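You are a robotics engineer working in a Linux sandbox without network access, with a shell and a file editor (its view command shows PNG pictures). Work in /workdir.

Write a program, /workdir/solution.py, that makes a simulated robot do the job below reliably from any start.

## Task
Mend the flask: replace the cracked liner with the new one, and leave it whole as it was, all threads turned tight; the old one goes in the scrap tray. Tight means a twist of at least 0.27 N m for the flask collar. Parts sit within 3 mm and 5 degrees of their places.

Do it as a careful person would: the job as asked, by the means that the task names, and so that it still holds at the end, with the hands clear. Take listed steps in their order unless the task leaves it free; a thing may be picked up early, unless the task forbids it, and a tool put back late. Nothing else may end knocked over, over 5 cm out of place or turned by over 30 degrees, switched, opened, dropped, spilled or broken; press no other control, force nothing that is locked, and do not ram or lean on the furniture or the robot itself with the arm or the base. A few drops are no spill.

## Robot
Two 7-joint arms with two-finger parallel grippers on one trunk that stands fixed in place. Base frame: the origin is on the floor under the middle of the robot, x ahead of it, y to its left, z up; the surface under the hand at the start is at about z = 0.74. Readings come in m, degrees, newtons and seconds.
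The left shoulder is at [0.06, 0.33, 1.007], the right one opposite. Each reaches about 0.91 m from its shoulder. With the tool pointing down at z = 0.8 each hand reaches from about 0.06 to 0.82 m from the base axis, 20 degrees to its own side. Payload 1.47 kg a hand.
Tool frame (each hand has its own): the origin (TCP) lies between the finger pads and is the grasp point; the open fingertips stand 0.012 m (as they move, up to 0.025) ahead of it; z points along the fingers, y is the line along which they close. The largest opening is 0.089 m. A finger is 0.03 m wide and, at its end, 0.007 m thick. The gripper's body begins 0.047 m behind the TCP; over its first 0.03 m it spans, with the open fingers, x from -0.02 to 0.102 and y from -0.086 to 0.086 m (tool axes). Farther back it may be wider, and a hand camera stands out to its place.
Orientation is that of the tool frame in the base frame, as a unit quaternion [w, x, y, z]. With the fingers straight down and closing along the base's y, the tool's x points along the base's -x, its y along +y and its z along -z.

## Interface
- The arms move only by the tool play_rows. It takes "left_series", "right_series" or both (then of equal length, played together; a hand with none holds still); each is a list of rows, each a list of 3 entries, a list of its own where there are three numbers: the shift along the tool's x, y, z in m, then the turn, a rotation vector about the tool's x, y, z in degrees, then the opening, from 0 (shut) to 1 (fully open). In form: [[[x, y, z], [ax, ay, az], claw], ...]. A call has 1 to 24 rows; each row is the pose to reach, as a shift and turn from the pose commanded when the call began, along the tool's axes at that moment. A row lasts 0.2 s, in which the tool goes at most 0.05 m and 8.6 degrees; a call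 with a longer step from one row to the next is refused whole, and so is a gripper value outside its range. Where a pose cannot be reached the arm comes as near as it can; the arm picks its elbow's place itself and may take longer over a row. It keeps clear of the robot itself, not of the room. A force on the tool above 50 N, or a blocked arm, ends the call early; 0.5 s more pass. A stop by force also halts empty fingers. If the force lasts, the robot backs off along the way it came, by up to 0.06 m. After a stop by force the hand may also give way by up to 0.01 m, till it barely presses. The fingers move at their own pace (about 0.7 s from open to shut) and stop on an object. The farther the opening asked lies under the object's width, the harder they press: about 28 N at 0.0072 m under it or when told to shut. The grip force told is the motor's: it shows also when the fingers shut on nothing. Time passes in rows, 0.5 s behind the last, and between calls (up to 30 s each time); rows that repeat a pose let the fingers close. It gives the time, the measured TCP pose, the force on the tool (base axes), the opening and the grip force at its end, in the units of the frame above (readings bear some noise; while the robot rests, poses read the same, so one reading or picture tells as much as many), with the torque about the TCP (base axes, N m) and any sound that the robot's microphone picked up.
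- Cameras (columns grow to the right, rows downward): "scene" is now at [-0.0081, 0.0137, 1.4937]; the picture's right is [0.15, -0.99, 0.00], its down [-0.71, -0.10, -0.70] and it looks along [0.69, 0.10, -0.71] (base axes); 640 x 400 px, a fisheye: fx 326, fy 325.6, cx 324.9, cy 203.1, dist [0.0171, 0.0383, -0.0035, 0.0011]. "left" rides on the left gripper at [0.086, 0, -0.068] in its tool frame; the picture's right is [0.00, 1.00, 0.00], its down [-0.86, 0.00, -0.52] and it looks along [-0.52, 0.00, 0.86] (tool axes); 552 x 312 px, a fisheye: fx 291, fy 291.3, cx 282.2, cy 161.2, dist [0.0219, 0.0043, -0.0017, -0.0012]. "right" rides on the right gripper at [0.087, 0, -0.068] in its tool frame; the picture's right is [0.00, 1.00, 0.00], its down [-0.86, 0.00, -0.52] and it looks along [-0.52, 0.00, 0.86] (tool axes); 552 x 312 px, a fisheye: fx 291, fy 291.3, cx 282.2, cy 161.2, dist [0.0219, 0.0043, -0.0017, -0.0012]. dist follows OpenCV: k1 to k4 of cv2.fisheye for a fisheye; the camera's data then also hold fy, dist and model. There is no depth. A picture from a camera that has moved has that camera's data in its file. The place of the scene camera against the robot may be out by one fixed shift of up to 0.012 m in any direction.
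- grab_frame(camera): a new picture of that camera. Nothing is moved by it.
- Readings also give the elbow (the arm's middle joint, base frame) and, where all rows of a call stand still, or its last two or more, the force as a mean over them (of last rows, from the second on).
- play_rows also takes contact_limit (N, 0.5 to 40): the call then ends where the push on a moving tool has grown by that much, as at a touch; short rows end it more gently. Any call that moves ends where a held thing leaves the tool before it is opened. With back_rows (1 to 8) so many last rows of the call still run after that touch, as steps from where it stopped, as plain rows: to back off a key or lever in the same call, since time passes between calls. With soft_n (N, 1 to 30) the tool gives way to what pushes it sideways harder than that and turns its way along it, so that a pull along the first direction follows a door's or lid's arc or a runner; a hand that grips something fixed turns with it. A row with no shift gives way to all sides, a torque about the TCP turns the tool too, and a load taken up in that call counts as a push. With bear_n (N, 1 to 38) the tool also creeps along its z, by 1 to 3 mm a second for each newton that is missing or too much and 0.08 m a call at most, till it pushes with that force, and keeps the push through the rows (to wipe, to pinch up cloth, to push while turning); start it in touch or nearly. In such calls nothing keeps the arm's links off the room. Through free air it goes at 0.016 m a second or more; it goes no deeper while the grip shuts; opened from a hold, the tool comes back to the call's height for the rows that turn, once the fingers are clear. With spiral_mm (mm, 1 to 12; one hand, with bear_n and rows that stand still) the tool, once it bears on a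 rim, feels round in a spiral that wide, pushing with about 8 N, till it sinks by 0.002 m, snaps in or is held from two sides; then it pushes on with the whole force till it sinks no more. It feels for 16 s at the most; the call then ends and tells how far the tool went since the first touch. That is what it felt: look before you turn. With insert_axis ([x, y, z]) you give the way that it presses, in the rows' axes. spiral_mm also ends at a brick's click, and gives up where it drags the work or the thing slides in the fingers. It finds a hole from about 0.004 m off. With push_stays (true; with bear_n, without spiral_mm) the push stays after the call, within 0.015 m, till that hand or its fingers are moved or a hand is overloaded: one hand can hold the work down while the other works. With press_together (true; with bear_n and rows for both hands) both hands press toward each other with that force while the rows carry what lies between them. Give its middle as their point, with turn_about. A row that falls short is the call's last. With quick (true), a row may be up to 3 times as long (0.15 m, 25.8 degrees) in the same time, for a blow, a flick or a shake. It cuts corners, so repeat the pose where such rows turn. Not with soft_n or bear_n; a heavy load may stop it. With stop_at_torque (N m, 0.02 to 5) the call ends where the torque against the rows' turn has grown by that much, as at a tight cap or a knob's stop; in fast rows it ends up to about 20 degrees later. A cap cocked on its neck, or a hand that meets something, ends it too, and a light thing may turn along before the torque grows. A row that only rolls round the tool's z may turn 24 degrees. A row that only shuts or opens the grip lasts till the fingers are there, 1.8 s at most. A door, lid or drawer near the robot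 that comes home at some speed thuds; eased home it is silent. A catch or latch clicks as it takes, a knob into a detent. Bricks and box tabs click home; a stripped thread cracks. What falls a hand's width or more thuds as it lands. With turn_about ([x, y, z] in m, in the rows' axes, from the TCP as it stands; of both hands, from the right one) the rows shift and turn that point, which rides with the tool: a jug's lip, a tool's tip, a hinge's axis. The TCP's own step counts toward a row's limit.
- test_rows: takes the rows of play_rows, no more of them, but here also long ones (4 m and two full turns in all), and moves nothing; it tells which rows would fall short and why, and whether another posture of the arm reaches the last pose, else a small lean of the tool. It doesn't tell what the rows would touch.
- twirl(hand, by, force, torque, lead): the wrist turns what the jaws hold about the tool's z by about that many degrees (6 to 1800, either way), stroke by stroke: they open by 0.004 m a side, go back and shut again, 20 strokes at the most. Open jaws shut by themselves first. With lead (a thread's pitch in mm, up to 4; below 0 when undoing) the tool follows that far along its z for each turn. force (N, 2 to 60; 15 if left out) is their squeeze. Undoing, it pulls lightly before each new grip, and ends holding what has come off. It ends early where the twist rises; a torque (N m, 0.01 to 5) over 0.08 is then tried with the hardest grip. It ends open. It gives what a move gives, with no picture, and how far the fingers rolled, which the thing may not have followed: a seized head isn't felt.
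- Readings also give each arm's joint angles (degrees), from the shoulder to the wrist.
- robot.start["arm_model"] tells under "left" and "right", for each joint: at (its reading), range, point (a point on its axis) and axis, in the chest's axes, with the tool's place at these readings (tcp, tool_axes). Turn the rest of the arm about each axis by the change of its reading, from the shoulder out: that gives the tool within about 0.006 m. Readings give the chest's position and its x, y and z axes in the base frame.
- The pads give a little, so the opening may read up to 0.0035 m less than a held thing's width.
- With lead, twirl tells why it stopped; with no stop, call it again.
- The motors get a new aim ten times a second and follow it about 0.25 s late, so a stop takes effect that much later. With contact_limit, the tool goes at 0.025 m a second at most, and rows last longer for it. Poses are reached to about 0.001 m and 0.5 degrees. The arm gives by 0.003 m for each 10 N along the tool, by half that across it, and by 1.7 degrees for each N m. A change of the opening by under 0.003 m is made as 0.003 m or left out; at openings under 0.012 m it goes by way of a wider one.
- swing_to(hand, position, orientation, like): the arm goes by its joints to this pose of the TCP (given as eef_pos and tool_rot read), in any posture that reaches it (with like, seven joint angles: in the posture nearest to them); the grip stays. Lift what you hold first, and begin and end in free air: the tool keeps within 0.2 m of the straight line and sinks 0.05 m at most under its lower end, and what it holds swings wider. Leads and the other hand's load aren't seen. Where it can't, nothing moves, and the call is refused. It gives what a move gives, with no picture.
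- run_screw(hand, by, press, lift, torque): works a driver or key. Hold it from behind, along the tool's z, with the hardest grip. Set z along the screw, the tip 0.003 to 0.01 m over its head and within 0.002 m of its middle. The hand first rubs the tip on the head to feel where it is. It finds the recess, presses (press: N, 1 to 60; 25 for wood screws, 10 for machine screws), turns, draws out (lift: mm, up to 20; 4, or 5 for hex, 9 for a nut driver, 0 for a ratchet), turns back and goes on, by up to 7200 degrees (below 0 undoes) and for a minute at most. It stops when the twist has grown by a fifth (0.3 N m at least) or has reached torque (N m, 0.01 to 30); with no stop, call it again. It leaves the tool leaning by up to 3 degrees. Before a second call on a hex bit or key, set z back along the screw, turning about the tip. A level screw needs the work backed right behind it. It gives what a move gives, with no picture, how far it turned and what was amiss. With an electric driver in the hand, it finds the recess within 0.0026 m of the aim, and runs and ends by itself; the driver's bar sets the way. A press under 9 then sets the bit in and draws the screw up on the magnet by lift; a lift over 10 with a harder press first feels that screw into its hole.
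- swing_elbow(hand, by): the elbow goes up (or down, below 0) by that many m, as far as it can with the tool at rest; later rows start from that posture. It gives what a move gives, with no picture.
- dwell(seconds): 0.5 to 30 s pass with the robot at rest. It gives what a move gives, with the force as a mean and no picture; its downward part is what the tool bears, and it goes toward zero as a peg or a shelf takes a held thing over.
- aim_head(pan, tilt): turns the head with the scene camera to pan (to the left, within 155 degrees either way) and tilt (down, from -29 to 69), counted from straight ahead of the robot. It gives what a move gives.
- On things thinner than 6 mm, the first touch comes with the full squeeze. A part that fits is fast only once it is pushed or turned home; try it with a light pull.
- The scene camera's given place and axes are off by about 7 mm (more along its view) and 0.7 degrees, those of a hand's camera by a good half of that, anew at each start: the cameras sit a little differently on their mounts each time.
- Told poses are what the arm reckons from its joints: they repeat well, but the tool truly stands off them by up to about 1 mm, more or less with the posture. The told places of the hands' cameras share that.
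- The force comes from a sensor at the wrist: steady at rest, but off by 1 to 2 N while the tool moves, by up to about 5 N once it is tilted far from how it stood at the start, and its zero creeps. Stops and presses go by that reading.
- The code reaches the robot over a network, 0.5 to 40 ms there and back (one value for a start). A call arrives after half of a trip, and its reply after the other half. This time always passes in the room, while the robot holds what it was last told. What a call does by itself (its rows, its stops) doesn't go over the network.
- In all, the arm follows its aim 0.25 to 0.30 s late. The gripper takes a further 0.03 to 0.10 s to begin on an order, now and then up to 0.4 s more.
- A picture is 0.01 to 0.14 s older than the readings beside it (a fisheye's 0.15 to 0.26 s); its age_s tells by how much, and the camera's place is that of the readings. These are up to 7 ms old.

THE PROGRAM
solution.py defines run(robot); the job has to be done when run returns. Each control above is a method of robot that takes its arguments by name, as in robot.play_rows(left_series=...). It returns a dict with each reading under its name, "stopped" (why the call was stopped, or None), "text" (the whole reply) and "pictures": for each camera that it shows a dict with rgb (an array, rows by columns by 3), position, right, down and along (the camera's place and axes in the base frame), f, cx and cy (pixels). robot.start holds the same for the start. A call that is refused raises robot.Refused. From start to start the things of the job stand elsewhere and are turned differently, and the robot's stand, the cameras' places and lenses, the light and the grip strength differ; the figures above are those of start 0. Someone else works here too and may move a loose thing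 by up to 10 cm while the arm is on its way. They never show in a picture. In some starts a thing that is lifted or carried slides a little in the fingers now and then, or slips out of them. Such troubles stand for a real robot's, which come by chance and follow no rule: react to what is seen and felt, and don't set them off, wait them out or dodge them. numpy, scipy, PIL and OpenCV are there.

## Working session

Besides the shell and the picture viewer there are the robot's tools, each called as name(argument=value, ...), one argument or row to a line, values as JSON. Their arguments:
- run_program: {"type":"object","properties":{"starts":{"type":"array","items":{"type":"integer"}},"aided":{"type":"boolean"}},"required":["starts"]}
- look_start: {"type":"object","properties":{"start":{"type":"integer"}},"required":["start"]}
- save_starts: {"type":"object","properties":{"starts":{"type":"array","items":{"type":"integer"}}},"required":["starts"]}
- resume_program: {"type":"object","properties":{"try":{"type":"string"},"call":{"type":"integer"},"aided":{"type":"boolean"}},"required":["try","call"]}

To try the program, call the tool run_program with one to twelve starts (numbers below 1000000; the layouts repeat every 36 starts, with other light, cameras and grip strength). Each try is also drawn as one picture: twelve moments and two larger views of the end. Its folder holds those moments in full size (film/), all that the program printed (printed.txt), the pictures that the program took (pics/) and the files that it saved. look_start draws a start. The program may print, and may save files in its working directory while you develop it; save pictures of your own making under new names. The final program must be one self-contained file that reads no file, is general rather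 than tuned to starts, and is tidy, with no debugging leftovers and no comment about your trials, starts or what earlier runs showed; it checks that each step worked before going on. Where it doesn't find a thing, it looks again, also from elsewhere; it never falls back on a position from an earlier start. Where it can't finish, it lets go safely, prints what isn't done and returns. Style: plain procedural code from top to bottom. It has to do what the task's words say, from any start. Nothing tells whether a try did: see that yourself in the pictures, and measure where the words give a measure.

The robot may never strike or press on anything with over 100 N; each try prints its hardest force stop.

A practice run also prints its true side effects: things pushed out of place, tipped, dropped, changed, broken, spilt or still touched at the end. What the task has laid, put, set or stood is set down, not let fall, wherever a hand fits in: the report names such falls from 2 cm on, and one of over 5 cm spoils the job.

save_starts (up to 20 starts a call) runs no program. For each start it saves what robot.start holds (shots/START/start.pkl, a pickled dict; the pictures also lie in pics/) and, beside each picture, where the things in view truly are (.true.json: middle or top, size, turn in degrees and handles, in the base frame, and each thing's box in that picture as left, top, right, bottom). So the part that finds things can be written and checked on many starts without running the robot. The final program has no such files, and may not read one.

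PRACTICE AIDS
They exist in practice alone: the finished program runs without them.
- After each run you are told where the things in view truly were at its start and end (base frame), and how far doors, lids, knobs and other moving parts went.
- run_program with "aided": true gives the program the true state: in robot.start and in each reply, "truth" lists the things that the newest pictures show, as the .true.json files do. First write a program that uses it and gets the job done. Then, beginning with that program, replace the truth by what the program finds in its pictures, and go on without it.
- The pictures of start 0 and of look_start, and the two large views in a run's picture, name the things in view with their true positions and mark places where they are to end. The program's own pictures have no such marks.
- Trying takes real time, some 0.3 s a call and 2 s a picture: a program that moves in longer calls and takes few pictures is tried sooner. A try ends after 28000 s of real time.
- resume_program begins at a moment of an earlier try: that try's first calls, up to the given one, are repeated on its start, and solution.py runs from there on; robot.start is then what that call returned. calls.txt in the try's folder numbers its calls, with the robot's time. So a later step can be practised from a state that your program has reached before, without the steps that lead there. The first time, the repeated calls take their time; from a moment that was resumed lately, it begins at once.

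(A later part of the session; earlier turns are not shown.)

```bash
cd /workdir && cat src/c_vision.py src/d_find.py
```

```text
# ---------------------------------------------------------------- geometry

def unit(v):
    return v / np.linalg.norm(v, axis=-1, keepdims=True)


def heading(degrees):
    return np.array([np.cos(np.radians(degrees)), np.sin(np.radians(degrees)), 0.0])


def bearing(v):
    return np.degrees(np.arctan2(v[1], v[0]))


def frame(z, x):
    """Rotation matrix with this z axis and an x axis as near as can be to the one given."""
    z = unit(np.asarray(z, float))
    x = unit(x - z * (x @ z))
    return np.column_stack([x, np.cross(z, x), z])


def turn(degrees):
    return Rotation.from_rotvec(degrees, degrees=True).as_matrix()


def swivel(a, b):
    """The least turn that takes the direction a to the direction b."""
    about = np.cross(a, b) + 1e-12
    return turn(unit(about) * np.degrees(np.arctan2(np.linalg.norm(about), a @ b)))


def wrap(degrees):
    return (degrees + 180) % 360 - 180


def at_height(p, z):
    return np.array([p[0], p[1], z], float)


def apart(a, b):
    return np.hypot(a[0] - b[0], a[1] - b[1])


# ---------------------------------------------------------------- pictures

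def develop(picture, tool=None, width=None):
    """A picture with its edge images. A hand's picture also keeps where the fingers were."""
    rgb = cv2.GaussianBlur(picture['rgb'].astype(np.float32), (0, 0), 0.9)
    gx, gy = cv2.Sobel(rgb, -1, 1, 0) / 8, cv2.Sobel(rgb, -1, 0, 1) / 8
    tensor = np.dstack([(gx * gx).sum(2), (gx * gy).sum(2), (gy * gy).sum(2)])
    energy = tensor[..., 0] + tensor[..., 2]
    noise = 6 + 6 * np.percentile(energy, 30)
    grain = np.dstack([tensor[..., 0] - tensor[..., 2], 2 * tensor[..., 1]]) / (energy + noise)[..., None]
    return SimpleNamespace(
        rgb=rgb, tensor=tensor, noise=noise, grain=grain, blur=0, tool=tool, width=width, floor=0,
        eye=np.array(picture['position'], float),
        axes=unit(np.array([picture['right'], picture['down'], picture['along']], float)),
        focal=np.array([picture['f'], picture['fy']]), centre=np.array([picture['cx'], picture['cy']]),
        dist=picture['dist'])


def remounted(view, error):
    """The view with its camera shifted (m) and turned (degrees) along its own axes."""
    return SimpleNamespace(**{**vars(view), 'eye': view.eye + error[:3] @ view.axes,
                              'axes': turn(error[3:6]).T @ view.axes})


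def without(view, cylinders):
    """The view with the edges wiped out where it shows these upright cylinders (x, y, radius, top)."""
    keep = np.ones(view.rgb.shape[:2] + (1,), np.float32)
    for x, y, radius, top in cylinders:
        rims = np.concatenate([circle(radius, z, 0.015)[0] for z in (TABLE, top)]) + [x, y, 0]
        cv2.fillConvexPoly(keep, cv2.convexHull(pixels(view, rims).astype(np.int32)), 0)
    return SimpleNamespace(**{**vars(view), 'grain': view.grain * keep, 'tensor': view.tensor * keep, 'blur': 0})


def pixels(view, points):
    c = (points - view.eye) @ view.axes.T
    r = np.hypot(c[..., 0], c[..., 1]) + 1e-12
    angle = np.arctan2(r, c[..., 2])
    a2, k = angle * angle, view.dist
    scale = angle * (1 + a2 * (k[0] + a2 * (k[1] + a2 * (k[2] + a2 * k[3])))) / r
    return view.centre + view.focal * c[..., :2] * scale[..., None]


def sample(image, uv):
    flat = np.zeros((uv[..., 0].size // 512 * 512 + 512, 2), np.float32)
    flat[:uv[..., 0].size] = uv.reshape(-1, 2)
    values = cv2.remap(image, flat.reshape(-1, 512, 2), None, cv2.INTER_LINEAR)
    values = values.reshape(len(flat), -1)
    return values[:uv[..., 0].size].reshape(uv.shape[:-1] + values.shape[1:])


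def in_sight(view, points):
    """Which points lie in the picture and not behind the camera's own fingers."""
    uv = pixels(view, points)
    seen = ((uv > 2) & (uv < np.array(view.rgb.shape[1::-1]) - 3)).all(-1) & (points[..., 2] > view.floor)
    if view.tool is not None:
        p, eye = (points - view.tool[0]) @ view.tool[1], (view.eye - view.tool[0]) @ view.tool[1]
        for x in (0.016, 0.0, -0.016):
            share = (eye[0] - x) / np.maximum(eye[0] - p[..., 0], 1e-6)
            q = eye + share[..., None] * (p - eye)
            out, back = np.abs(q[..., 1]) - view.width / 2, finger_reach(view.width) - q[..., 2]
            thickness = np.interp(back, [0.009, 0.011, 0.025, 0.045], [0.010, 0.017, 0.02, 0.06])
            seen &= ~((share < 1.05) & (out > -0.0015) & (out < thickness) & (back > -0.003))
    return seen


def finger_reach(width):
    """How far the fingertips stand ahead of the grasp point."""
    return np.interp(1000 * width, [0, 14, 25, 37, 55, 80, 89], [24.3, 25.2, 25.2, 24.3, 22, 15.4, 12]) / 1000


def is_colour(rgb, colour):
    red, green, blue = np.moveaxis(rgb, -1, 0)
    high, low = rgb.max(-1), rgb.min(-1)
    if colour == 'orange':
        return (red > 1.25 * green) & (green > 1.15 * blue) & (red > 40)
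    if colour == 'red':
        return (red > 1.4 * green) & (green < 1.35 * blue + 5) & (red > 30)
    if colour == 'cream':
        return (low > 80) & (low > 0.65 * high)
    return (high < 110) & (high - low < 30)


# ---------------------------------------------------------------- outlines

def circle(radius, height, spacing=0.003):
    phi = np.linspace(0, 2 * np.pi, max(12, int(2 * np.pi * radius / spacing)), endpoint=False)
    cos, sin = np.cos(phi), np.sin(phi)
    return np.column_stack([radius * cos, radius * sin, height + 0 * phi]), np.column_stack([-sin, cos, 0 * phi])


def hidden_by(names, points, eye):
    """Which points, given in the parts' own frame, lie behind these parts."""
    way = unit(eye - points)
    steps = np.array([1.5, 3, 5, 8, 11, 15, 20, 26, 33, 41, 50, 60, 75, 90, 110, 135, 160]) / 1000
    q = points[:, None] + steps[:, None] * way[:, None]
    return np.any([within(name, q, -0.0003).any(1) for name in names], axis=0)


def outline(names, origin, axis, eye):
    """Points on the edges that these parts show from the eye, the edges' directions, and points of known colour."""
    basis = frame(axis, eye - origin + 1e-6)
    local_eye = (eye - origin) @ basis
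    away, _, high = local_eye
    edges, skins = [], []
    for name in names:
        part = PARTS[name]
        r, h = profile(name)
        dr, dh = np.diff(r, prepend=0, append=0), np.diff(h, prepend=h[0], append=h[-1])
        for i in range(len(r)):
            p, t = circle(r[i], h[i])
            facing = [dh[j] * (away * t[:, 1] - r[i]) - dr[j] * (high - h[i]) > 0 for j in (i, i + 1)]
            keep = (facing[0] | facing[1]) if part['profile'][i][2] else (facing[0] != facing[1])
            edges.append((p[keep], t[keep]))
            cos = (r[i] + dr[i] / dh[i] * (high - h[i])) / away if i else 1
            if abs(cos) < 1:
                count = round(np.hypot(dr[i], dh[i]) / 0.003)
                back = (np.arange(count) + 0.5) / max(count, 1)
                for sin in (np.sqrt(1 - cos * cos), -np.sqrt(1 - cos * cos)):
                    step = np.array([dr[i] * cos, dr[i] * sin, dh[i]])
                    p = np.array([r[i] * cos, r[i] * sin, h[i]]) - back[:, None] * step
                    edges.append((p, np.tile(unit(step), (count, 1))))
        edges += [circle(a / 1000, b / 1000) for a, b in part['circles']]
        for a, b in part['skin']:
            p = circle(a / 1000, b / 1000, 0.008)[0]
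            p = p[~hidden_by(names, p, local_eye)]
            skins.append((part['colour'], origin + p @ basis.T))
    points, tangents = (np.concatenate(v) for v in zip(*edges))
    shown = ~hidden_by(names, points, local_eye)
    return origin + points[shown] @ basis.T, tangents[shown] @ basis.T, skins


def normals_in(view, points, tangents):
    uv = pixels(view, points)
    along = unit(pixels(view, points + 1e-4 * tangents) - uv + 1e-9)
    return uv, np.stack([-along[..., 1], along[..., 0]], -1)


def match(view, shape, shifts=np.zeros((1, 3)), blur=0.0):
    """How well an outline lies on the picture's edges and colours, from 0 to 1, at each of these shifts."""
    points, tangents, skins = shape
    moved = points + shifts[:, None]
    seen = in_sight(view, moved)
    n = normals_in(view, points, tangents)[1]
    grain = sample(blurred_grain(view, blur), pixels(view, moved))
    agreement = grain[..., 0] * (n[:, 0] ** 2 - n[:, 1] ** 2) + grain[..., 1] * 2 * n[:, 0] * n[:, 1]
    score = (agreement * seen).sum(1) / np.maximum(seen.sum(1), 0.55 * (points[:, 2] > view.floor).sum() + 1)
    right, shown = np.ones(len(shifts)), np.ones(len(shifts))
    for colour, skin in skins:
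        if len(skin):
            moved = skin + shifts[:, None]
            seen = in_sight(view, moved)
            right += (is_colour(sample(view.rgb, pixels(view, moved)), colour) & seen).sum(1)
            shown += seen.sum(1)
    return score * np.minimum(1, 1.5 * right / shown)


def blurred_grain(view, blur):
    if not blur:
        return view.grain
    if view.blur != blur:
        view.blur, view.soft_grain = blur, cv2.GaussianBlur(view.grain, (0, 0), blur)
    return view.soft_grain


def nearest_edges(view, points, tangents, reach):
    """For each outline point: the pixel of the edge that lies across it within reach, its normal and a weight."""
    uv, n = normals_in(view, points, tangents)
    offsets = np.arange(-reach - 1, reach + 1.01, 0.5)
    t = sample(view.tensor, uv[:, None] + offsets[:, None] * n[:, None])
    across = t[..., 0] * n[:, :1] ** 2 + 2 * t[..., 1] * n[:, :1] * n[:, 1:] + t[..., 2] * n[:, 1:] ** 2
    clear = np.maximum(2 * across - t[..., 0] - t[..., 2], 0) / (t[..., 0] + t[..., 2] + 2 * view.noise)
    strength = np.sqrt(np.maximum(across, 0))
    before, here, after = strength[:, :-2], strength[:, 1:-1], strength[:, 2:]
    merit = ((here > before) & (here >= after)) * clear[:, 1:-1] * here ** 0.3 * np.exp(-(offsets[1:-1] / reach) ** 2)
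    best = (np.arange(len(uv)), merit.argmax(1))
    bend = np.minimum(before[best] - 2 * here[best] + after[best], -1e-6)
    offset = offsets[1:-1][best[1]] + np.clip(0.25 * (before[best] - after[best]) / bend, -0.5, 0.5)
    weight = clear[:, 1:-1][best] * (merit[best] > 0) * in_sight(view, points)
    return uv + offset[:, None] * n, n, weight


def fit(scene, spread, reaches=(6, 4, 2.5, 2)):
    """Adjusts parameters, which start at zero and are expected within spread, till the outlines lie on edges.

    scene(parameters) gives a list of (view, part names, origin, axis).
    """
    spread = np.array(spread, float)
    x = np.zeros(len(spread))
    for reach in reaches:
        found = []
        for view, names, origin, axis in scene(x * spread):
            points, tangents, _ = outline(names, origin, axis, view.eye)
            local = (points - origin) @ frame(axis, view.eye - origin + 1e-6)
            found.append((local, *nearest_edges(view, points, tangents, reach)))

        def misses(x):
            out = [x]
            for (view, _, origin, axis), (local, uv, n, weight) in zip(scene(x * spread), found):
                points = origin + local @ frame(axis, view.eye - origin + 1e-6).T
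                miss = ((pixels(view, points) - uv) * n).sum(1) / (0.25 * reach)
                out.append(np.sign(miss) * np.sqrt(weight * np.log1p(miss * miss)))
            return np.concatenate(out)

        x = least_squares(misses, x, method='lm', max_nfev=12 * (len(x) + 1)).x
    return x * spread


# ---------------------------------------------------------------- finding things

def settle(views, names, origin):
    """The place of upright parts, refined from a close guess, and how well they match there."""
    shift = fit(lambda s: [(v, names, origin + [*s, 0], UP) for v in views], [0.02, 0.02], (5, 3, 2))
    origin = origin + [*shift, 0]
    return origin, best_views([match(v, outline(names, origin, UP, v.eye)) for v in views])[0]


def best_views(scores):
    """The mean over the better half of the views, since not every view shows every place."""
    return np.sort(scores, axis=0)[len(scores) // 2:].mean(0)


def scan(views, names, origin, axis, radius, taken=()):
    """Rough places, the best first, for parts shifted level by up to radius, but not to the places taken."""
    top = origin + axis * np.mean([extent(name)[2] for name in names])
    step = 2.5 * np.mean([np.linalg.norm(v.eye - top) / v.focal[0] for v in views])
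    cell = step * (np.mgrid[:13, :13, :1].reshape(3, -1).T - [6, 6, 0])
    count = int(np.ceil(radius / (13 * step) - 0.5))
    found = []
    for tile in 13 * step * np.mgrid[-count:count + 1, -count:count + 1, :1].reshape(3, -1).T:
        if np.linalg.norm(tile) < radius + 9 * step:
            scores = best_views([match(v, outline(names, origin + tile, axis, v.eye), cell, 1.5) for v in views])
            for place in taken:
                scores[np.linalg.norm((origin + tile + cell - place)[:, :2], axis=1) < 0.05] = -1
            found.append((origin + tile + cell[scores.argmax()], scores.max()))
    return sorted(found, key=lambda f: -f[1])


def search(views, names, near, radius, taken=()):
    """The best place for upright parts within radius of near, and how well they match there."""
    rough = scan(views, names, near, UP, radius, taken)[:4]
    return max((settle(views, names, origin) for origin, _ in rough), key=lambda f: f[1])


def resting_poses(thing, spot):
    """The ways (origin, axis) in which a thing may rest on a level top with its middle over this spot."""
    radii, heights = profile(thing)
    axes = [UP] if part_of(thing) in ('liner', 'seal') else [UP, -UP]
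    axes += [unit(heading(degrees) + UP * np.tan(np.radians(slope)))
             for slope in ways(thing).lies for degrees in range(0, 360, 20)]
    lowest = [(heights * axis[2] - radii * np.hypot(axis[0], axis[1])).min() for axis in axes]
    return [(at_height(spot - axis * mid_height(thing), spot[2] - low), axis) for axis, low in zip(axes, lowest)]


def settle_freely(views, thing, origin, axis):
    """A thing's pose, refined from a close guess, with its match and the weight of the edges that speak for it."""
    names, height, across = [part_of(thing)], mid_height(thing), frame(axis, np.array([0.9, 0.3, 0.2]))[:, :2]

    def pose(x):
        tilted = unit(axis + across @ x[3:])
        return origin + x[:3] + height * (axis - tilted), tilted

    origin, axis = pose(fit(lambda x: [(v, names, *pose(x)) for v in views], [0.01, 0.01, 0.01, 0.2, 0.2]))
    shapes = [outline(names, origin, axis, v.eye) for v in views]
    scores = np.array([match(v, shape)[0] for v, shape in zip(views, shapes)])
    return SimpleNamespace(origin=origin, axis=axis, middle=origin + height * axis, score=best_views(scores),
                           weight=(scores - 0.3) @ [len(shape[0]) for shape in shapes])


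def search_freely(views, thing, poses, radius, taken=()):
    """The likeliest pose of a thing, from these poses shifted level by up to radius, but not to the places taken."""
    rough = [(*scan(views, [part_of(thing)], origin, axis, radius, [p - axis * mid_height(thing) for p in taken])[0],
              axis) for origin, axis in poses]
    rough.sort(key=lambda r: -r[1])
    return max((settle_freely(views, thing, origin, axis) for origin, _, axis in rough[:8]), key=lambda f: f.weight)


def mounting_error(sightings):
    """How a hand camera truly sits, from differently turned (view, flask origin) pairs; the flask's place and match."""
    views, origins = zip(*sightings)
    middle = np.mean(origins, axis=0)
    marks = [outline(WHOLE, origin, UP, v.eye)[0] - origin for v, origin in sightings]
    spread = np.array([0.004] * 3 + [0.5] * 3 + [0.02] * 2)

    def misses(x):
        x = x * spread
        return np.concatenate([x / spread] + [
            (pixels(remounted(v, x), middle + [*x[6:], 0] + m[::8]) - pixels(v, origin + m[::8])).ravel() / 3
            for v, origin, m in zip(views, origins, marks)])

    rough = least_squares(misses, np.zeros(8)).x * spread
    x = rough + fit(lambda d: [(remounted(v, rough + d), WHOLE, middle + [*(rough + d)[6:], 0], UP) for v in views],
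                    spread, (5, 3, 2, 2))
    origin = middle + [*x[6:], 0]
    views = [remounted(v, x) for v in views]
    return x[:6], origin, np.mean([match(v, outline(WHOLE, origin, UP, v.eye)) for v in views])


def handle_bearing(sightings):
    """The direction in which the handle points, from (view, flask origin) pairs."""
    path = np.array([(0.046, 0.028), (0.074, 0.028), (0.081, 0.036), (0.081, 0.099), (0.074, 0.107), (0.046, 0.107)])
    bearings = np.arange(0, 360, 3)
    scores = np.zeros(len(bearings))
    for view, origin in sightings:
        for i, degrees in enumerate(bearings):
            corners = path[:, :1] * heading(degrees) + path[:, 1:] * UP
            bars = [np.linspace(corners[k], corners[k + 1], n) for k, n in ((0, 6), (2, 14), (4, 6))]
            line, along = np.concatenate(bars), np.concatenate([np.tile(unit(b[1] - b[0]), (len(b), 1)) for b in bars])
            shown = ~hidden_by(WHOLE, line, view.eye - origin)
            line, along = origin + line[shown], along[shown]
            if len(line):
                side = 0.006 * unit(np.cross(along, view.eye - line))
                shape = np.concatenate([line + side, line - side]), np.tile(along, (2, 1)), [('black', line)]
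                scores[i] += shown.mean() * match(view, shape, blur=1.0)[0]
    return bearings[ndimage.gaussian_filter1d(scores, 1, mode='wrap').argmax()]


def ground_grid(z):
    """Points of the level plane in front of the robot, a map cell apart."""
    x, y = np.mgrid[0.1:1.05:CELL, -0.6:0.9:CELL]
    return np.dstack([x, y, z + 0 * x])


def find_tray(view, near):
    """The middle of the tray, the bearing of its long side and how well it matches."""
    grid = ground_grid(TRAY_RIM)
    seen = in_sight(view, grid)
    rgb = sample(view.rgb, pixels(view, grid))
    gx, gy = cv2.Sobel(rgb, -1, 0, 1) / 8, cv2.Sobel(rgb, -1, 1, 0) / 8
    xx, xy, yy = (gx * gx).sum(2), (gx * gy).sum(2), (gy * gy).sum(2)
    grain = [(g * seen / (xx + yy + 4 * view.noise)).astype(np.float32) for g in (xx - yy, 2 * xy)]
    dark = (is_colour(rgb, 'black') & seen).astype(np.float32)
    u, v = np.mgrid[-36:37, -36:37] * CELL
    best = SimpleNamespace(score=-1)
    for degrees in range(-90, 90, 3):
        cos, sin = heading(degrees)[:2]
        a, b = np.abs(u * cos + v * sin) - TRAY[0], np.abs(v * cos - u * sin) - TRAY[1]
        ends, sides = [np.exp(-((c + 0.003) / 0.005) ** 2) * (d < -0.01) for c, d in ((a, b), (b, a))]
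        inside = (np.maximum(a, b) < -0.025) * 1.0
        along = grain[0] * (cos * cos - sin * sin) + grain[1] * 2 * cos * sin
        score = (0.4 * cv2.filter2D(along, -1, ends / ends.sum()) - 0.6 * cv2.filter2D(along, -1, sides / sides.sum()))
        score = score * (0.5 + 0.5 * cv2.filter2D(dark, -1, inside / inside.sum()))
        score = score * (np.linalg.norm((grid - near)[..., :2], axis=-1) < 0.45)
        if score.max() > best.score:
            best = SimpleNamespace(middle=grid.reshape(-1, 3)[score.argmax()], bearing=degrees, score=score.max())
    return best


def bare_table(view, near):
    """The map cells that this picture shows as bare table: the largest plain patch around a point on it."""
    grid = ground_grid(TABLE)
    uv = pixels(view, grid)
    soft = cv2.GaussianBlur(np.log(view.rgb + 10), (0, 0), 1.0)
    slope = np.sqrt((cv2.Sobel(soft, -1, 1, 0) ** 2 + cv2.Sobel(soft, -1, 0, 1) ** 2).mean(2)) / 8
    plain = (sample(cv2.dilate(slope, np.ones((2, 2))), uv)[..., 0] < 0.022) & in_sight(view, grid)
    patches = ndimage.label(ndimage.binary_opening(plain, iterations=2))[0]
    around = patches[np.linalg.norm((grid - near)[..., :2], axis=-1) < 0.25]
    return patches == np.bincount(around[around > 0], minlength=2).argmax()
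```

```bash
cd /workdir && cat src/e_move.py src/f_plan.py
```

```text
# ---------------------------------------------------------------- moving

def tool(hand):
    w, x, y, z = now.reading[hand + '_tool_rot']
    return np.array(now.reading[hand + '_eef_pos'], float), Rotation.from_quat([x, y, z, w]).as_matrix()


def width(hand):
    return now.reading[hand + '_gripper_width']


def pointing(degrees, lean=0):
    """Fingers down, with the camera on the side of this bearing; leaning lifts the fingertips toward that side."""
    return frame(heading(degrees) * np.sin(np.radians(lean)) - UP * np.cos(np.radians(lean)), heading(degrees))


def sideways(degrees, lift=0):
    """Fingers level, or lifted by an angle, and the camera on top, for a hand that comes from this bearing."""
    return frame(UP * np.tan(np.radians(lift)) - heading(degrees), UP)


def outward(p, hand='left'):
    return bearing(p - SHOULDER[hand])


def move(hand, p, R=None, step=0.04, touch=None, **options):
    """Moves the tool straight to a pose, ending at a touch of so many newtons. Tells whether it got there."""
    p0, R0 = now.aim[hand]
    R = R0 if R is None else R
    shift, spin = (p - p0) @ R0, Rotation.from_matrix(R0.T @ R).as_rotvec(degrees=True)
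    count = int(np.ceil(max(np.linalg.norm(shift) / step, np.linalg.norm(spin) / 7.5, 1) - 1e-6))
    shares = np.arange(1, min(count, 24) + 1) / count
    rows = [[(shift * s).tolist(), (spin * s).tolist(), now.opening[hand] / WIDE] for s in shares]
    if touch:
        options['contact_limit'] = touch
    now.reading = now.robot.play_rows(**{hand + '_series': rows}, **options)
    share = shares[-1]
    if now.reading['stopped'] and shift @ shift > 1e-8:
        share = (tool(hand)[0] - p0) @ (p - p0) / (shift @ shift)
    now.aim[hand] = p0 + share * (p - p0), R0 @ turn(spin * share)
    astray = (np.linalg.norm(tool(hand)[0] - now.aim[hand][0]) > 0.012
              or np.linalg.norm(tool(hand)[1] - now.aim[hand][1]) > 0.2)
    if astray:
        now.aim[hand] = tool(hand)
    check_hold(hand)
    if now.reading['stopped'] or astray:
        return False
    return count <= 24 or move(hand, p, R, step, **options)


def check_hold(hand):
    held = now.held[hand]
    if held and ('left the' in (now.reading['stopped'] or '') or width(hand) < held.width - 0.008):
        now.held[hand] = None
        raise Astray('the %s left the hand' % held.thing)


def shift_by(hand, offset, **options):
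    return move(hand, now.aim[hand][0] + offset, **options)


def rise_to(z, **options):
    p = now.aim['left'][0]
    return p[2] >= z or move('left', at_height(p, z), **options)


def arm_pose(hand, joints):
    """The tool's position and orientation at these joint angles."""
    start = now.robot.start
    model = start['arm_model'][hand]
    turns = turn(unit(np.array(model['axis'])) * (joints - np.array(model['at']))[:, None])
    p, R = np.array(start['chest position']), np.array(start['chest axes']).T
    for point, Q in zip(np.array(model['point']), turns):
        p, R = p + R @ (point - Q @ point), R @ Q
    return p + R @ model['tcp'], R @ np.array(model['tool_axes']).T


def posture(hand, p, R, like=None):
    """Joint angles near to like that reach a pose, or None."""
    if like is None:
        like = [-outward(p), -10, 0, 110, 0, 70, wrap(bearing(R[:, 0]) - outward(p))]
    low, high = (np.array(now.robot.start['arm_model'][hand]['range']) + [8, -8]).T
    like = np.clip(like, low + 1, high - 1)

    def misses(joints):
        q, Q = arm_pose(hand, joints)
        return np.concatenate([1000 * (q - p), 300 * Rotation.from_matrix(Q @ R.T).as_rotvec(), 0.01 * (joints - like)])

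    result = least_squares(misses, like, bounds=(low, high), max_nfev=60)
    return result.x if np.linalg.norm(result.fun[:6]) < 1 else None


def swing(hand, p, R, like=None):
    """Takes a hand through free air to a pose, in a posture well inside the joints' ranges."""
    joints = posture(hand, p, R, like)
    if joints is None:
        return False
    x, y, z, w = Rotation.from_matrix(R).as_quat().tolist()
    try:
        now.reading = now.robot.swing_to(hand=hand, position=[float(v) for v in p], orientation=[w, x, y, z],
                                         like=joints.tolist())
    except now.robot.Refused:
        return False
    now.aim[hand] = tool(hand) if now.reading['stopped'] else (np.array(p, float), R)
    return not now.reading['stopped']


def grip(hand, opening):
    now.opening[hand] = min(opening, WIDE)
    now.reading = now.robot.play_rows(**{hand + '_series': [[[0, 0, 0], [0, 0, 0], now.opening[hand] / WIDE]]})


def release(hand, opening):
    now.held[hand] = None
    grip(hand, opening)


def pause():
    now.reading = now.robot.dwell(seconds=0.5)


def load():
    """The weight on the left wrist, up to a constant."""
    pause()
    return -now.reading['left_mean force'][2]


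def look(camera):
    pause()
    picture = now.robot.grab_frame(camera=camera)['pictures'][camera]
    if camera == 'scene':
        return develop(picture)
    return remounted(develop(picture, tool(camera), width(camera)), now.mount[camera])


# ---------------------------------------------------------------- places and paths

def from_tray(points):
    """How far points lie outside the tray's rim; below zero inside it."""
    along = heading(now.tray.bearing)
    offset = points - now.tray.middle
    a, b = np.abs(offset @ along) - TRAY[0], np.abs(offset @ np.cross(UP, along)) - TRAY[1]
    return np.hypot(np.maximum(a, 0), np.maximum(b, 0)) + np.minimum(np.maximum(a, b), 0)


def from_line(points, a, b):
    way = (b - a)[..., :2]
    offset = (points - a)[..., :2]
    share = np.clip((offset * way).sum(-1) / ((way * way).sum(-1) + 1e-9), 0, 1)
    return np.linalg.norm(offset - share[..., None] * way, axis=-1)


def bare_spots(radius):
    """Points of the table with at least this much bare table around them."""
    return ground_grid(TABLE)[::2, ::2][ndimage.distance_transform_edt(now.bare)[::2, ::2] * CELL > radius]


def obstacles(but=None):
    """What stands about, the flask and the right hand at it, as upright cylinders (x, y, radius, top)."""
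    things = [(origin, extent(t)[0], origin[2] + extent(t)[2]) for t, origin in now.places.items() if t != but]
    things += [(now.flask, 0.045, TABLE + max(extent(t)[2] for t in now.stack)),
               (now.flask + 0.07 * heading(now.handle), 0.025, TABLE + 0.115)]
    if apart(tool('right')[0], now.flask) < 0.1:
        across = heading(now.side + 90)
        things += [(now.flask + back * heading(now.side) + aside * across, radius, TABLE + top)
                   for back, aside, radius, top in ((0.015, 0.04, 0.025, 0.1), (0.015, -0.04, 0.025, 0.1),
                                                    (0.07, 0.055, 0.035, 0.11), (0.07, -0.055, 0.035, 0.11),
                                                    (0.08, 0, 0.045, 0.19), (0.14, 0, 0.07, 0.19),
                                                    (0.21, 0, 0.07, 0.19), (0.28, 0, 0.07, 0.25))]
    return np.array([(p[0], p[1], radius, top) for p, radius, top in things])


def hand_hull(opening):
    """Points on the outside of a hand, in its tool frame: twelve on the fingers, then those of its body."""
    fingers = [(x, side * (opening / 2 + out), z) for x in (-0.015, 0.015) for side in (-1, 1)
               for out, z in ((0.007, finger_reach(opening)), (0.017, 0.005), (0.025, -0.02))]
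    body = np.mgrid[-0.02:0.03:3j, -0.086:0.086:9j, -0.047:-0.077:2j].reshape(3, -1).T
    camera = np.mgrid[0.054:0.102:3j, -0.035:0.035:3j, -0.047:-0.077:2j].reshape(3, -1).T
    return np.concatenate([fingers, body, camera] + [circle(0.055, z, 0.025)[0] for z in (-0.11, -0.16, -0.21)])


def left_hull():
    """Points on the outside of the left hand and of what it holds, in its tool frame."""
    held, points = now.held['left'], hand_hull(width('left'))
    if not held:
        return points
    rims = np.concatenate([circle(r, h, 0.015)[0] for r, h in profile(held.thing).T])
    return np.concatenate([points, held.origin + rims @ frame(held.axis, np.array([0.1, 0.9, 0.2])).T])


def room_around(points, cylinders):
    """The least gap between points and upright cylinders."""
    x, y, radius, top = cylinders.T
    return np.maximum(np.hypot(points[:, :1] - x, points[:, 1:2] - y) - radius, points[:, 2:] - top).min()


def clear_height(p, R):
    """The height at which the left hand, with what it holds, is well clear of all that stands near this place."""
    points = at_height(p, 0) + left_hull() @ R.T
    x, y, radius, top = obstacles().T
    near = np.hypot(points[:, :1] - x, points[:, 1:2] - y) < radius + 0.025
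    return (np.where(near, top + 0.02, TABLE + 0.05).max(1) - points[:, 2]).max()


def go_to(p, R):
    """Brings the left hand to a pose from above, over all that is in its way, turning it as its wrist allows."""
    if not now.held['left'] and apart(now.aim['left'][0], p) > 0.05:
        rise_to(1.03)
        swing('left', at_height(p, max(p[2], 1.03)), R)
    p0, R0 = now.aim['left']
    roll = wrap(bearing(R[:, 0]) - outward(p)) - now.reading['left_joint angles'][6] + outward(p) - outward(p0)
    roll += wrap(bearing(R[:, 0]) - bearing(R0[:, 0]) - roll)
    lean = Rotation.from_matrix(R0.T @ turn(-UP * roll) @ R).as_rotvec(degrees=True)
    legs = int(np.ceil(max((apart(p0, p) - 0.012) / 0.07, (abs(roll) - 5) / 90, (np.linalg.norm(lean) - 5) / 90, 0)))
    poses = [(p0 + s * (p - p0), turn(UP * roll * s) @ R0 @ turn(lean * s)) for s in np.linspace(0, 1, 3 * legs + 1)]
    heights = ndimage.maximum_filter1d([max(clear_height(*pose), min(p0[2], p[2])) for pose in poses], 7)
    if legs:
        rise_to(heights[0], step=0.02)
    for q, Q in [(at_height(q, z), Q) for (q, Q), z in zip(poses, heights)][3::3] + [(p, R)]:
        if not move('left', q, Q, step=0.025):
            break
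    else:
        return
    rise_to(1.1, step=0.02)
    if not (swing('left', at_height(p, max(p[2], 1.1)), R) and move('left', p, R, step=0.025)):
        raise Stuck('the left hand could not get to where it was needed')


def hand_bearing(thing, origin):
    """The bearing for the left hand's camera that leaves most room for taking a thing here, and that room."""
    way, cylinders = ways(thing), obstacles(thing)
    hull = hand_hull(max(way.gape, 0.06)) + [0, way.beside, 0]
    rolls = np.arange(-140, 141, 10)
    room = np.array([room_around(origin + UP * way.grip + hull @ pointing(outward(origin) + roll).T, cylinders)
                     for roll in rolls])
    handy = now.reading['left_joint angles'][6] if now.held['left'] else -90
    best = (np.minimum(room, 0.035) - 2e-5 * np.abs(rolls - handy)).argmax()
    return outward(origin) + rolls[best], room[best]


def work_spot():
    """A clear place for the flask that both hands reach well."""
    spots = bare_spots(0.055)
    wrists = spots + 0.15 * unit(at_height(SHOULDER['right'], TABLE) - spots)
    spots = spots[(spots[:, 0] > 0.36) & (from_tray(spots) > 0.09) & (from_tray(wrists) > 0.07)
                  & (np.linalg.norm((spots - now.places['new liner'])[:, :2], axis=1) > 0.19)]
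    cost = np.linalg.norm(spots - [0.44, 0.08, TABLE], axis=1)
    if not len(spots) or cost.min() > 0.15:
        raise Stuck('there is no clear spot to work at')
    return spots[cost.argmin()]


def parking_spot(thing, lean=None):
    """A spot of bare table near the flask with room for a thing and for the hand, also if that leans by so much."""
    radius, foot, _ = extent(thing)
    tall = part_of(thing) == 'liner'
    nearest, farthest = (0.45, 0.58) if lean is not None else (0.40, 0.72) if tall else (0.27, 0.60)
    spots = bare_spots(max(radius + 0.025, 0.05))
    reach = np.linalg.norm((spots - SHOULDER['left'])[:, :2], axis=1)
    spots = spots[(reach > nearest) & (reach < farthest)]
    room = np.minimum(from_line(spots, now.flask, now.flask + heading(now.side)) - 0.19,
                      spots[:, 1] - now.flask[1] + 0.02)
    for other, origin in now.places.items():
        gap = 0.17 if tall or part_of(other) == 'liner' else radius + extent(other)[0] + 0.045
        room = np.minimum(room, np.linalg.norm((spots - origin)[:, :2], axis=1) - gap)
        if tall and part_of(other) == 'liner':
            room = np.minimum(room, from_line(spots, now.flask, origin) - 0.13)
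            room = np.minimum(room, from_line(origin, now.flask, spots) - 0.13)
    if tall:
        room = np.minimum(room, from_line(spots, now.flask, now.home) - 0.17)
    cost = np.linalg.norm(spots - now.flask, axis=1) + 20 * np.maximum(-room, 0)
    for spot in spots[np.argsort(cost)[:600]]:
        if lean is None:
            hand_room = 0.03 if tall else hand_bearing(thing, spot - UP * foot)[1]
        else:
            hulls = [hand_hull(WIDE) @ pointing(outward(spot), degrees).T for degrees in (lean, -25)]
            hand_room = room_around(spot + UP * 0.03 + np.concatenate(hulls), obstacles())
        if hand_room > 0.02:
            return spot
    raise Stuck('there is no room to put the %s down' % thing)
```

```bash
cd /workdir && cat src/g_right.py src/h_left.py
```

```text
# ---------------------------------------------------------------- the survey

def fold_away(hand):
    if hand == 'left':
        return swing('left', np.array([0.22, 0.68, 1.15]), pointing(335), [-65, -20, 0, 110, 0, 90, -90])
    return swing('right', np.array([0.30, -0.55, 1.15]), pointing(137), [-40, -20, 0, 110, 0, 90, -170])


def look_down(x, y):
    """A picture straight down on this point from well above everything."""
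    rise_to(1.08)
    p, R = np.array([x - 0.04, y, 1.13]), pointing(0, 31)
    if not swing('left', p, R):
        move('left', p, R)
    return look('left')


def look_over_table():
    """A picture from the head, with both arms out of its way."""
    rise_to(1.08)
    fold_away('left')
    fold_away('right')
    now.reading = now.robot.aim_head(pan=12, tilt=52)
    return look('scene')


def spot_tray(scene, near):
    """Finds the tray in the head's picture, or else in one from the left hand."""
    now.tray = find_tray(scene, near)
    if now.tray.score < 0.3:
        now.tray = find_tray(look_down(0.48, -0.05), near)
    if now.tray.score < 0.3:
        raise Stuck('the scrap tray was not found')


def survey():
    """Finds the flask and its handle, the tray, the bare table and the likeliest place of the new liner."""
    scene = look_over_table()
    views = [look_down(x, y) for x, y in LOOKOUTS[:4]]
    for chosen in ([scene], views):
        now.flask, score = search(chosen, WHOLE, np.array([0.6, 0.05, TABLE]), 0.45)
        if score > 0.5:
            break
    else:
        raise Stuck('the flask was not found')
    now.handle = handle_bearing([(v, search([v], WHOLE, now.flask, 0.03)[0]) for v in (scene, views[2], views[3])])
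    now.places['new liner'] = search(views, ['liner'], np.array([0.64, 0.38, TABLE + 0.001]), 0.28, [now.flask])[0]
    now.bare = bare_table(views[0], np.array([0.42, 0.52, TABLE])) | bare_table(views[3], np.array([0.4, 0.16, TABLE]))
    spot_tray(scene, now.flask)
    park_left()


def park_left():
    rise_to(1.08)
    go_to(np.array([0.40, 0.52, 1.13]), pointing(0, 31))


# ---------------------------------------------------------------- the right hand and the shell

def right_to(z, back, lift=0, **options):
    """Moves the right hand to a height, so far short of the flask's axis."""
    R = sideways(now.side, lift)
    return move('right', at_height(now.flask, z) - back * R[:, 2], R, **options)


def spot_flask():
    """A picture from the right hand and the flask's place in it; no place if it is not about where it should be."""
    view = look('right')
    origin, score = search([view], [name for name in WHOLE if name in now.stack], now.flask, 0.1)
    return view, origin if score > 0.25 and apart(origin, now.flask) < 0.04 else None


def reach_for_shell():
    """Brings the open right hand down beside the flask, clear of its handle, and learns on the way how its camera
    sits. Tells whether the flask stood where it had been seen."""
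    natural = outward(now.flask, 'right') + 180
    now.side = min((natural + d for d in range(-90, 91) if abs(wrap(natural + d - now.handle)) >= 90),
                   key=lambda side: abs(side - natural))
    if not swing('right', at_height(now.flask + 0.11 * heading(now.side), 1.07), sideways(now.side, 22), SIDE_POSTURE):
        raise Stuck('the right hand does not reach the flask')
    now.mount['right'], sightings = np.zeros(6), []
    for veer, z, roll in ((0, 0.92, 10), (22, 0.91, -45), (0, 0.88, 0)):
        side = now.side + veer
        move('right', at_height(now.flask + 0.105 * heading(side), z), sideways(side) @ turn([0, 0, roll]))
        sightings.append(spot_flask())
        if sightings[-1][1] is None:
            return False
    now.mount['right'], now.flask, score = mounting_error(sightings)
    front = at_height(now.flask + 0.075 * heading(now.side), SIDE_GRIP)
    move('right', front + UP * 0.02, sideways(now.side, -DIP))
    return score > 0.25 and move('right', front, touch=5, step=0.004) and face_shell()


def face_shell():
    """Looks at the flask from just before it and lines the open right hand up with it. Tells whether it is there."""
    origin = spot_flask()[1]
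    if origin is None:
        return False
    now.flask = origin
    return move('right', at_height(now.flask + 0.065 * heading(now.side), SIDE_GRIP))


def hold_shell(dip):
    """Closes the right hand on the shell, which stands between or just before its fingers."""
    release('right', WIDE)
    for _ in range(3):
        at = at_height(now.flask + (0.002 + 0.0006 * dip) * heading(now.side), SIDE_GRIP)
        if move('right', at, sideways(now.side, -dip), touch=3, step=0.004):
            grip('right', 0)
            if abs(width('right') - 0.0794) < 0.003:
                now.held['right'] = SimpleNamespace(thing='flask', width=width('right'))
                return
            grip('right', WIDE)
        move('right', at_height(now.flask + 0.075 * heading(now.side), SIDE_GRIP), sideways(now.side, -DIP), step=0.01)
        if not face_shell():
            break
    raise Stuck('the right hand did not get hold of the shell')


def carry_flask(to, side):
    """Carries the flask just above the table and sets it down, with the right hand on this side of it."""
    hand = at_height(to + 0.006 * heading(side), SIDE_GRIP)
    for _ in range(4):
        hold_shell(DIP)
        lift = UP * (0.045 if from_tray(np.linspace(now.flask, to, 20)).min() < 0.06 else 0.018)
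        try:
            shift_by('right', lift, step=0.01)
            if not move('right', hand + lift, sideways(side, -DIP), step=0.02):
                raise Stuck('the flask could not be carried')
            if move('right', hand - UP * 0.012, step=0.002, touch=3):
                raise Stuck('the flask found no table under it')
        except Astray:
            move('right', at_height(now.aim['right'][0], SIDE_GRIP), step=0.002, touch=5)
        finally:
            p, R = tool('right')
            turned = wrap(bearing(-R[:, 2]) - now.side)
            now.side, now.handle = now.side + turned, now.handle + turned
            now.flask = at_height(p - 0.006 * heading(now.side), TABLE)
        release('right', WIDE)
        if apart(now.flask, to) < 0.01 and abs(wrap(now.side - side)) < 5:
            return
    raise Stuck('the flask keeps slipping')


def withdraw_right():
    """Opens the right hand and takes it back from the flask and up."""
    release('right', WIDE)
    if apart(now.aim['right'][0], now.flask) < 0.07:
        move('right', at_height(now.flask + 0.075 * heading(now.side), now.aim['right'][0][2] + 0.003), step=0.01)
    back = now.flask + 0.11 * heading(now.side)
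    move('right', at_height(back, max(now.aim['right'][0][2], 0.90)), step=0.02)
    move('right', at_height(back, 1.07), sideways(now.side, 22))
    fold_away('right')


def set_up_flask():
    for _ in range(3):
        if reach_for_shell():
            break
        withdraw_right()
        survey()
    else:
        raise Stuck('the right hand did not get to the flask')
    now.home, now.home_side = now.flask, now.side
    spot = work_spot()
    carry_flask(spot, outward(spot, 'right') + 180)
    hold_shell(0)


def calibrate_left():
    """Learns how the left camera sits, and the flask's exact place, by circling over the flask."""
    for _ in range(2):
        now.mount['left'], sightings = np.zeros(6), []
        for roll, z in ((150, 1.02), (60, 1.02), (-30, 1.02), (-120, 1.02), (-120, 1.10), (60, 1.10)):
            go_to(at_height(now.flask, z), pointing(outward(now.flask) + roll))
            view = look('left')
            sightings.append((view, search([view], WHOLE, now.flask, 0.02)[0]))
        now.mount['left'], origin, score = mounting_error(sightings)
        if score > 0.45 and apart(origin, now.flask) < 0.012:
            now.flask = origin
            return
    raise Stuck('the left camera does not show the flask where it stands')


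def put_flask_back():
    park_left()
    carry_flask(now.home, now.home_side)
    withdraw_right()
    scene = look_over_table()
    if search([scene], WHOLE, now.flask, 0.03)[1] < 0.5:
        if search([look_down(*now.flask[:2] - [0.15, 0])], WHOLE, now.flask, 0.03)[1] < 0.4:
            raise Stuck('the flask does not stand whole in its place')


# ---------------------------------------------------------------- the left hand and the loose parts

def hand_pose(thing, origin):
    """The left hand's orientation for taking or standing a thing here."""
    if part_of(thing) == 'liner':
        return pointing(outward(origin), LEAN)
    return pointing(now.side if apart(origin, now.flask) < 0.02 else hand_bearing(thing, origin)[0])


def note_held(thing, origin, axis):
    """Notes a thing's pose in the left hand, whose fingers have centred it or, of the seal, its wall."""
    p, R = tool('left')
    beside = 0.0214 - width('left') / 2 if ways(thing).beside else 0
    middle = (origin + axis * mid_height(thing) - p) @ R * [1, 0, 1] + [0, beside, 0]
    axis = unit(axis @ R * [1, 0, 1])
    now.held['left'] = SimpleNamespace(thing=thing, width=width('left'), origin=middle - axis * mid_height(thing),
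                                       axis=axis)
    now.places.pop(thing, None)
    now.stack = [t for t in now.stack if t != thing]


def held_origin():
    p, R = tool('left')
    return p + R @ now.held['left'].origin


def take(thing, origin, axis, at, R, size):
    """Lowers the left hand to a point where a thing is so wide, grips it and lifts it clear."""
    way = ways(thing)
    gape = way.gape + size - way.width
    above = at + 0.05 * (axis if axis[2] > 0.8 else UP)
    grip('left', gape)
    go_to(above, R)
    move('left', at, touch=3, step=0.004)
    if np.linalg.norm(now.aim['left'][0] - at) < 0.004:
        grip('left', 0)
    if abs(width('left') - size) > 0.0045 or now.opening['left']:
        grip('left', gape)
        move('left', above, step=0.01)
        raise Astray('the %s could not be gripped' % thing)
    note_held(thing, origin, axis)
    on_flask = apart(at, now.flask) < 0.025
    if on_flask and thing == 'collar':
        unscrew()
    shift_by('left', UP * 0.012, step=0.002)
    shift_by('left', UP * (way.entry if on_flask else 0.01), step=0.008)


def take_standing(thing, origin):
    way, R = ways(thing), hand_pose(thing, origin)
    take(thing, origin, UP, origin + UP * way.grip + way.beside * R[:, 1], R, way.width)


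def unscrew():
    for _ in range(3):
        now.reading = now.robot.twirl(hand='left', by=-1500, force=25, lead=-3)
        now.aim['left'] = tool('left')
        if 'come off' in now.reading['text']:
            return
    release('left', ways('collar').gape)
    raise Stuck('the collar did not come off')


def set_down(spot, R):
    """Lowers what the left hand holds onto a spot, by touch, and lets go. Gives where its middle then is."""
    held = now.held['left']
    middle = R @ (held.origin + held.axis * mid_height(held.thing))
    p = at_height(spot - middle, spot[2] - (left_hull() @ R.T)[:, 2].min())
    go_to(p + UP * 0.03, R)
    for _ in range(2):
        if move('left', p - UP * 0.012, step=0.002, touch=2):
            raise Stuck('the %s found nothing to stand on' % held.thing)
        if now.aim['left'][0][2] < p[2] + 0.005:
            break
    if now.aim['left'][0][2] > p[2] + 0.02:
        raise Stuck('something is in the way of the %s' % held.thing)
    release('left', ways(held.thing).gape + held.width - ways(held.thing).width)
    return p + middle


def stand(spot):
    """Stands what the left hand holds on a spot and looks whether it stays there."""
    held = now.held['left']
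    origin = spot - UP * extent(held.thing)[1]
    R = hand_pose(held.thing, origin)
    set_down(spot, swivel(R @ held.axis, UP) @ R)
    now.places[held.thing] = origin
    if held.thing == 'seal':
        # The ring may cling to the finger inside it. Pushed down and toward its middle, the finger comes free.
        shift_by('left', 0.003 * R[:, 1] - UP * 0.007, step=0.001, touch=20)
    move('left', at_height(now.aim['left'][0], origin[2] + ways(held.thing).grip + 0.06), step=0.012)
    if not see_standing(held.thing, 0.01) > ways(held.thing).sure:
        raise Astray('the %s did not stay standing' % held.thing)


def see_standing(thing, radius):
    """Looks for a thing that should stand within radius of its noted place, notes the new one and gives the match."""
    others = [origin for t, origin in now.places.items() if t != thing] + [now.flask] * (radius > 0.05)
    now.places[thing], score = search([look('left')], [part_of(thing)], now.places[thing], radius,
                                      [p for p in others if apart(p, now.places[thing]) > 0.07])
    return score


def locate(thing):
    """Finds a standing thing from well above it and again from close by, till both looks agree."""
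    way = ways(thing)
    grip('left', max(way.gape, 0.06))
    for _ in range(3):
        R = hand_pose(thing, now.places[thing])
        go_to(now.places[thing] + UP * (way.grip + 0.06) - 0.1 * R[:, 2], R)
        if see_standing(thing, 0.13) < 0.35:
            break
        origin = now.places[thing]
        if not is_handy(thing, origin):
            break
        go_to(origin + UP * (way.grip + 0.06), hand_pose(thing, origin))
        if see_standing(thing, 0.01) > way.sure and apart(now.places[thing], origin) < 0.012:
            return
    raise Astray('the %s does not stand where it should' % thing)


def is_handy(thing, origin):
    """Whether the left hand has the room and the reach to take a thing that stands here."""
    R = hand_pose(thing, origin)
    at = origin + UP * ways(thing).grip + ways(thing).beside * R[:, 1]
    return (room_around(at + hand_hull(ways(thing).gape) @ R.T, obstacles(thing)) > 0.003
            and posture('left', at + UP * 0.06, R) is not None)


def fetch(thing):
    locate(thing)
    take_standing(thing, now.places[thing])


def see_top(names):
    """The origin of these topmost parts of the flask, seen by the left hand from above."""
    top = now.flask + UP * extent(names[-1])[2]
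    grip('left', 0.07)
    go_to(top + UP * 0.055, pointing(now.side))
    return look_at_top(names)


def look_at_top(names):
    view = look('left')
    view.floor = TABLE + extent(names[-1])[2] - 0.02
    return search([view], names, now.flask, 0.005)[0]


def see_held():
    """Measures how the part sits in the left hand. A slide, and more so a tilt, has to show clearly to be believed."""
    held = now.held['left']
    names, height = [part_of(held.thing)], ways(held.thing).grip - 0.015
    view = look('left')
    p, R = view.tool
    level = frame(held.axis, np.array([1.0, 0, 0]))

    def pose(x):
        axis = turn([0, x[3], 0]) @ held.axis
        return p + R @ (held.origin + level @ x[:3] + height * (held.axis - axis)), R @ axis

    def scored(start, spread, doubt):
        x = start + fit(lambda d: [(view, names, *pose(start + d))], spread, (5, 3, 2))
        return match(view, outline(names, *pose(x), view.eye))[0] - doubt, x

    shifts = np.mgrid[-8:9, :1, -15:6].reshape(3, -1).T * 0.0012
    guesses = [scored(np.zeros(4), [0.003, 0.001, 1e-5, 0.01], 0)]
    for tilt in (0, -16, -8, 8, 16):
        shape = outline(names, *pose(np.array([0, 0, 0, tilt])), view.eye)
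        start = np.array([*shifts[match(view, shape, shifts @ (R @ level).T, 1.5).argmax()], tilt])
        guesses.append(scored(start, [0.004, 0.001, 0.004, 3 if tilt else 0.01], 0.22 if tilt else 0.07))
    origin, axis = pose(max(guesses, key=lambda g: g[0])[1])
    held.origin, held.axis = (origin - p) @ R, axis @ R


def press_top(thing, origin):
    """Presses on a part's top with the fingertips. Tells whether it is then at its proper height."""
    way = ways(thing)
    top = at_height(origin, TABLE + extent(thing)[2] + finger_reach(way.span))
    rise_to(top[2] + 0.03, step=0.01)
    move('left', top + UP * 0.03, pointing(now.side))
    grip('left', way.span)
    if not move('left', top - UP * 0.007, step=0.002, touch=3):
        now.reading = now.robot.play_rows(left_series=[[[0, 0, 0], [0, 0, 0], way.span / WIDE]] * 8, bear_n=way.push)
        now.aim['left'] = tool('left')[0], now.aim['left'][1]
    proud = tool('left')[0][2] - top[2]
    rise_to(top[2] + 0.03, step=0.01)
    return -0.0045 < proud < 0.002
```

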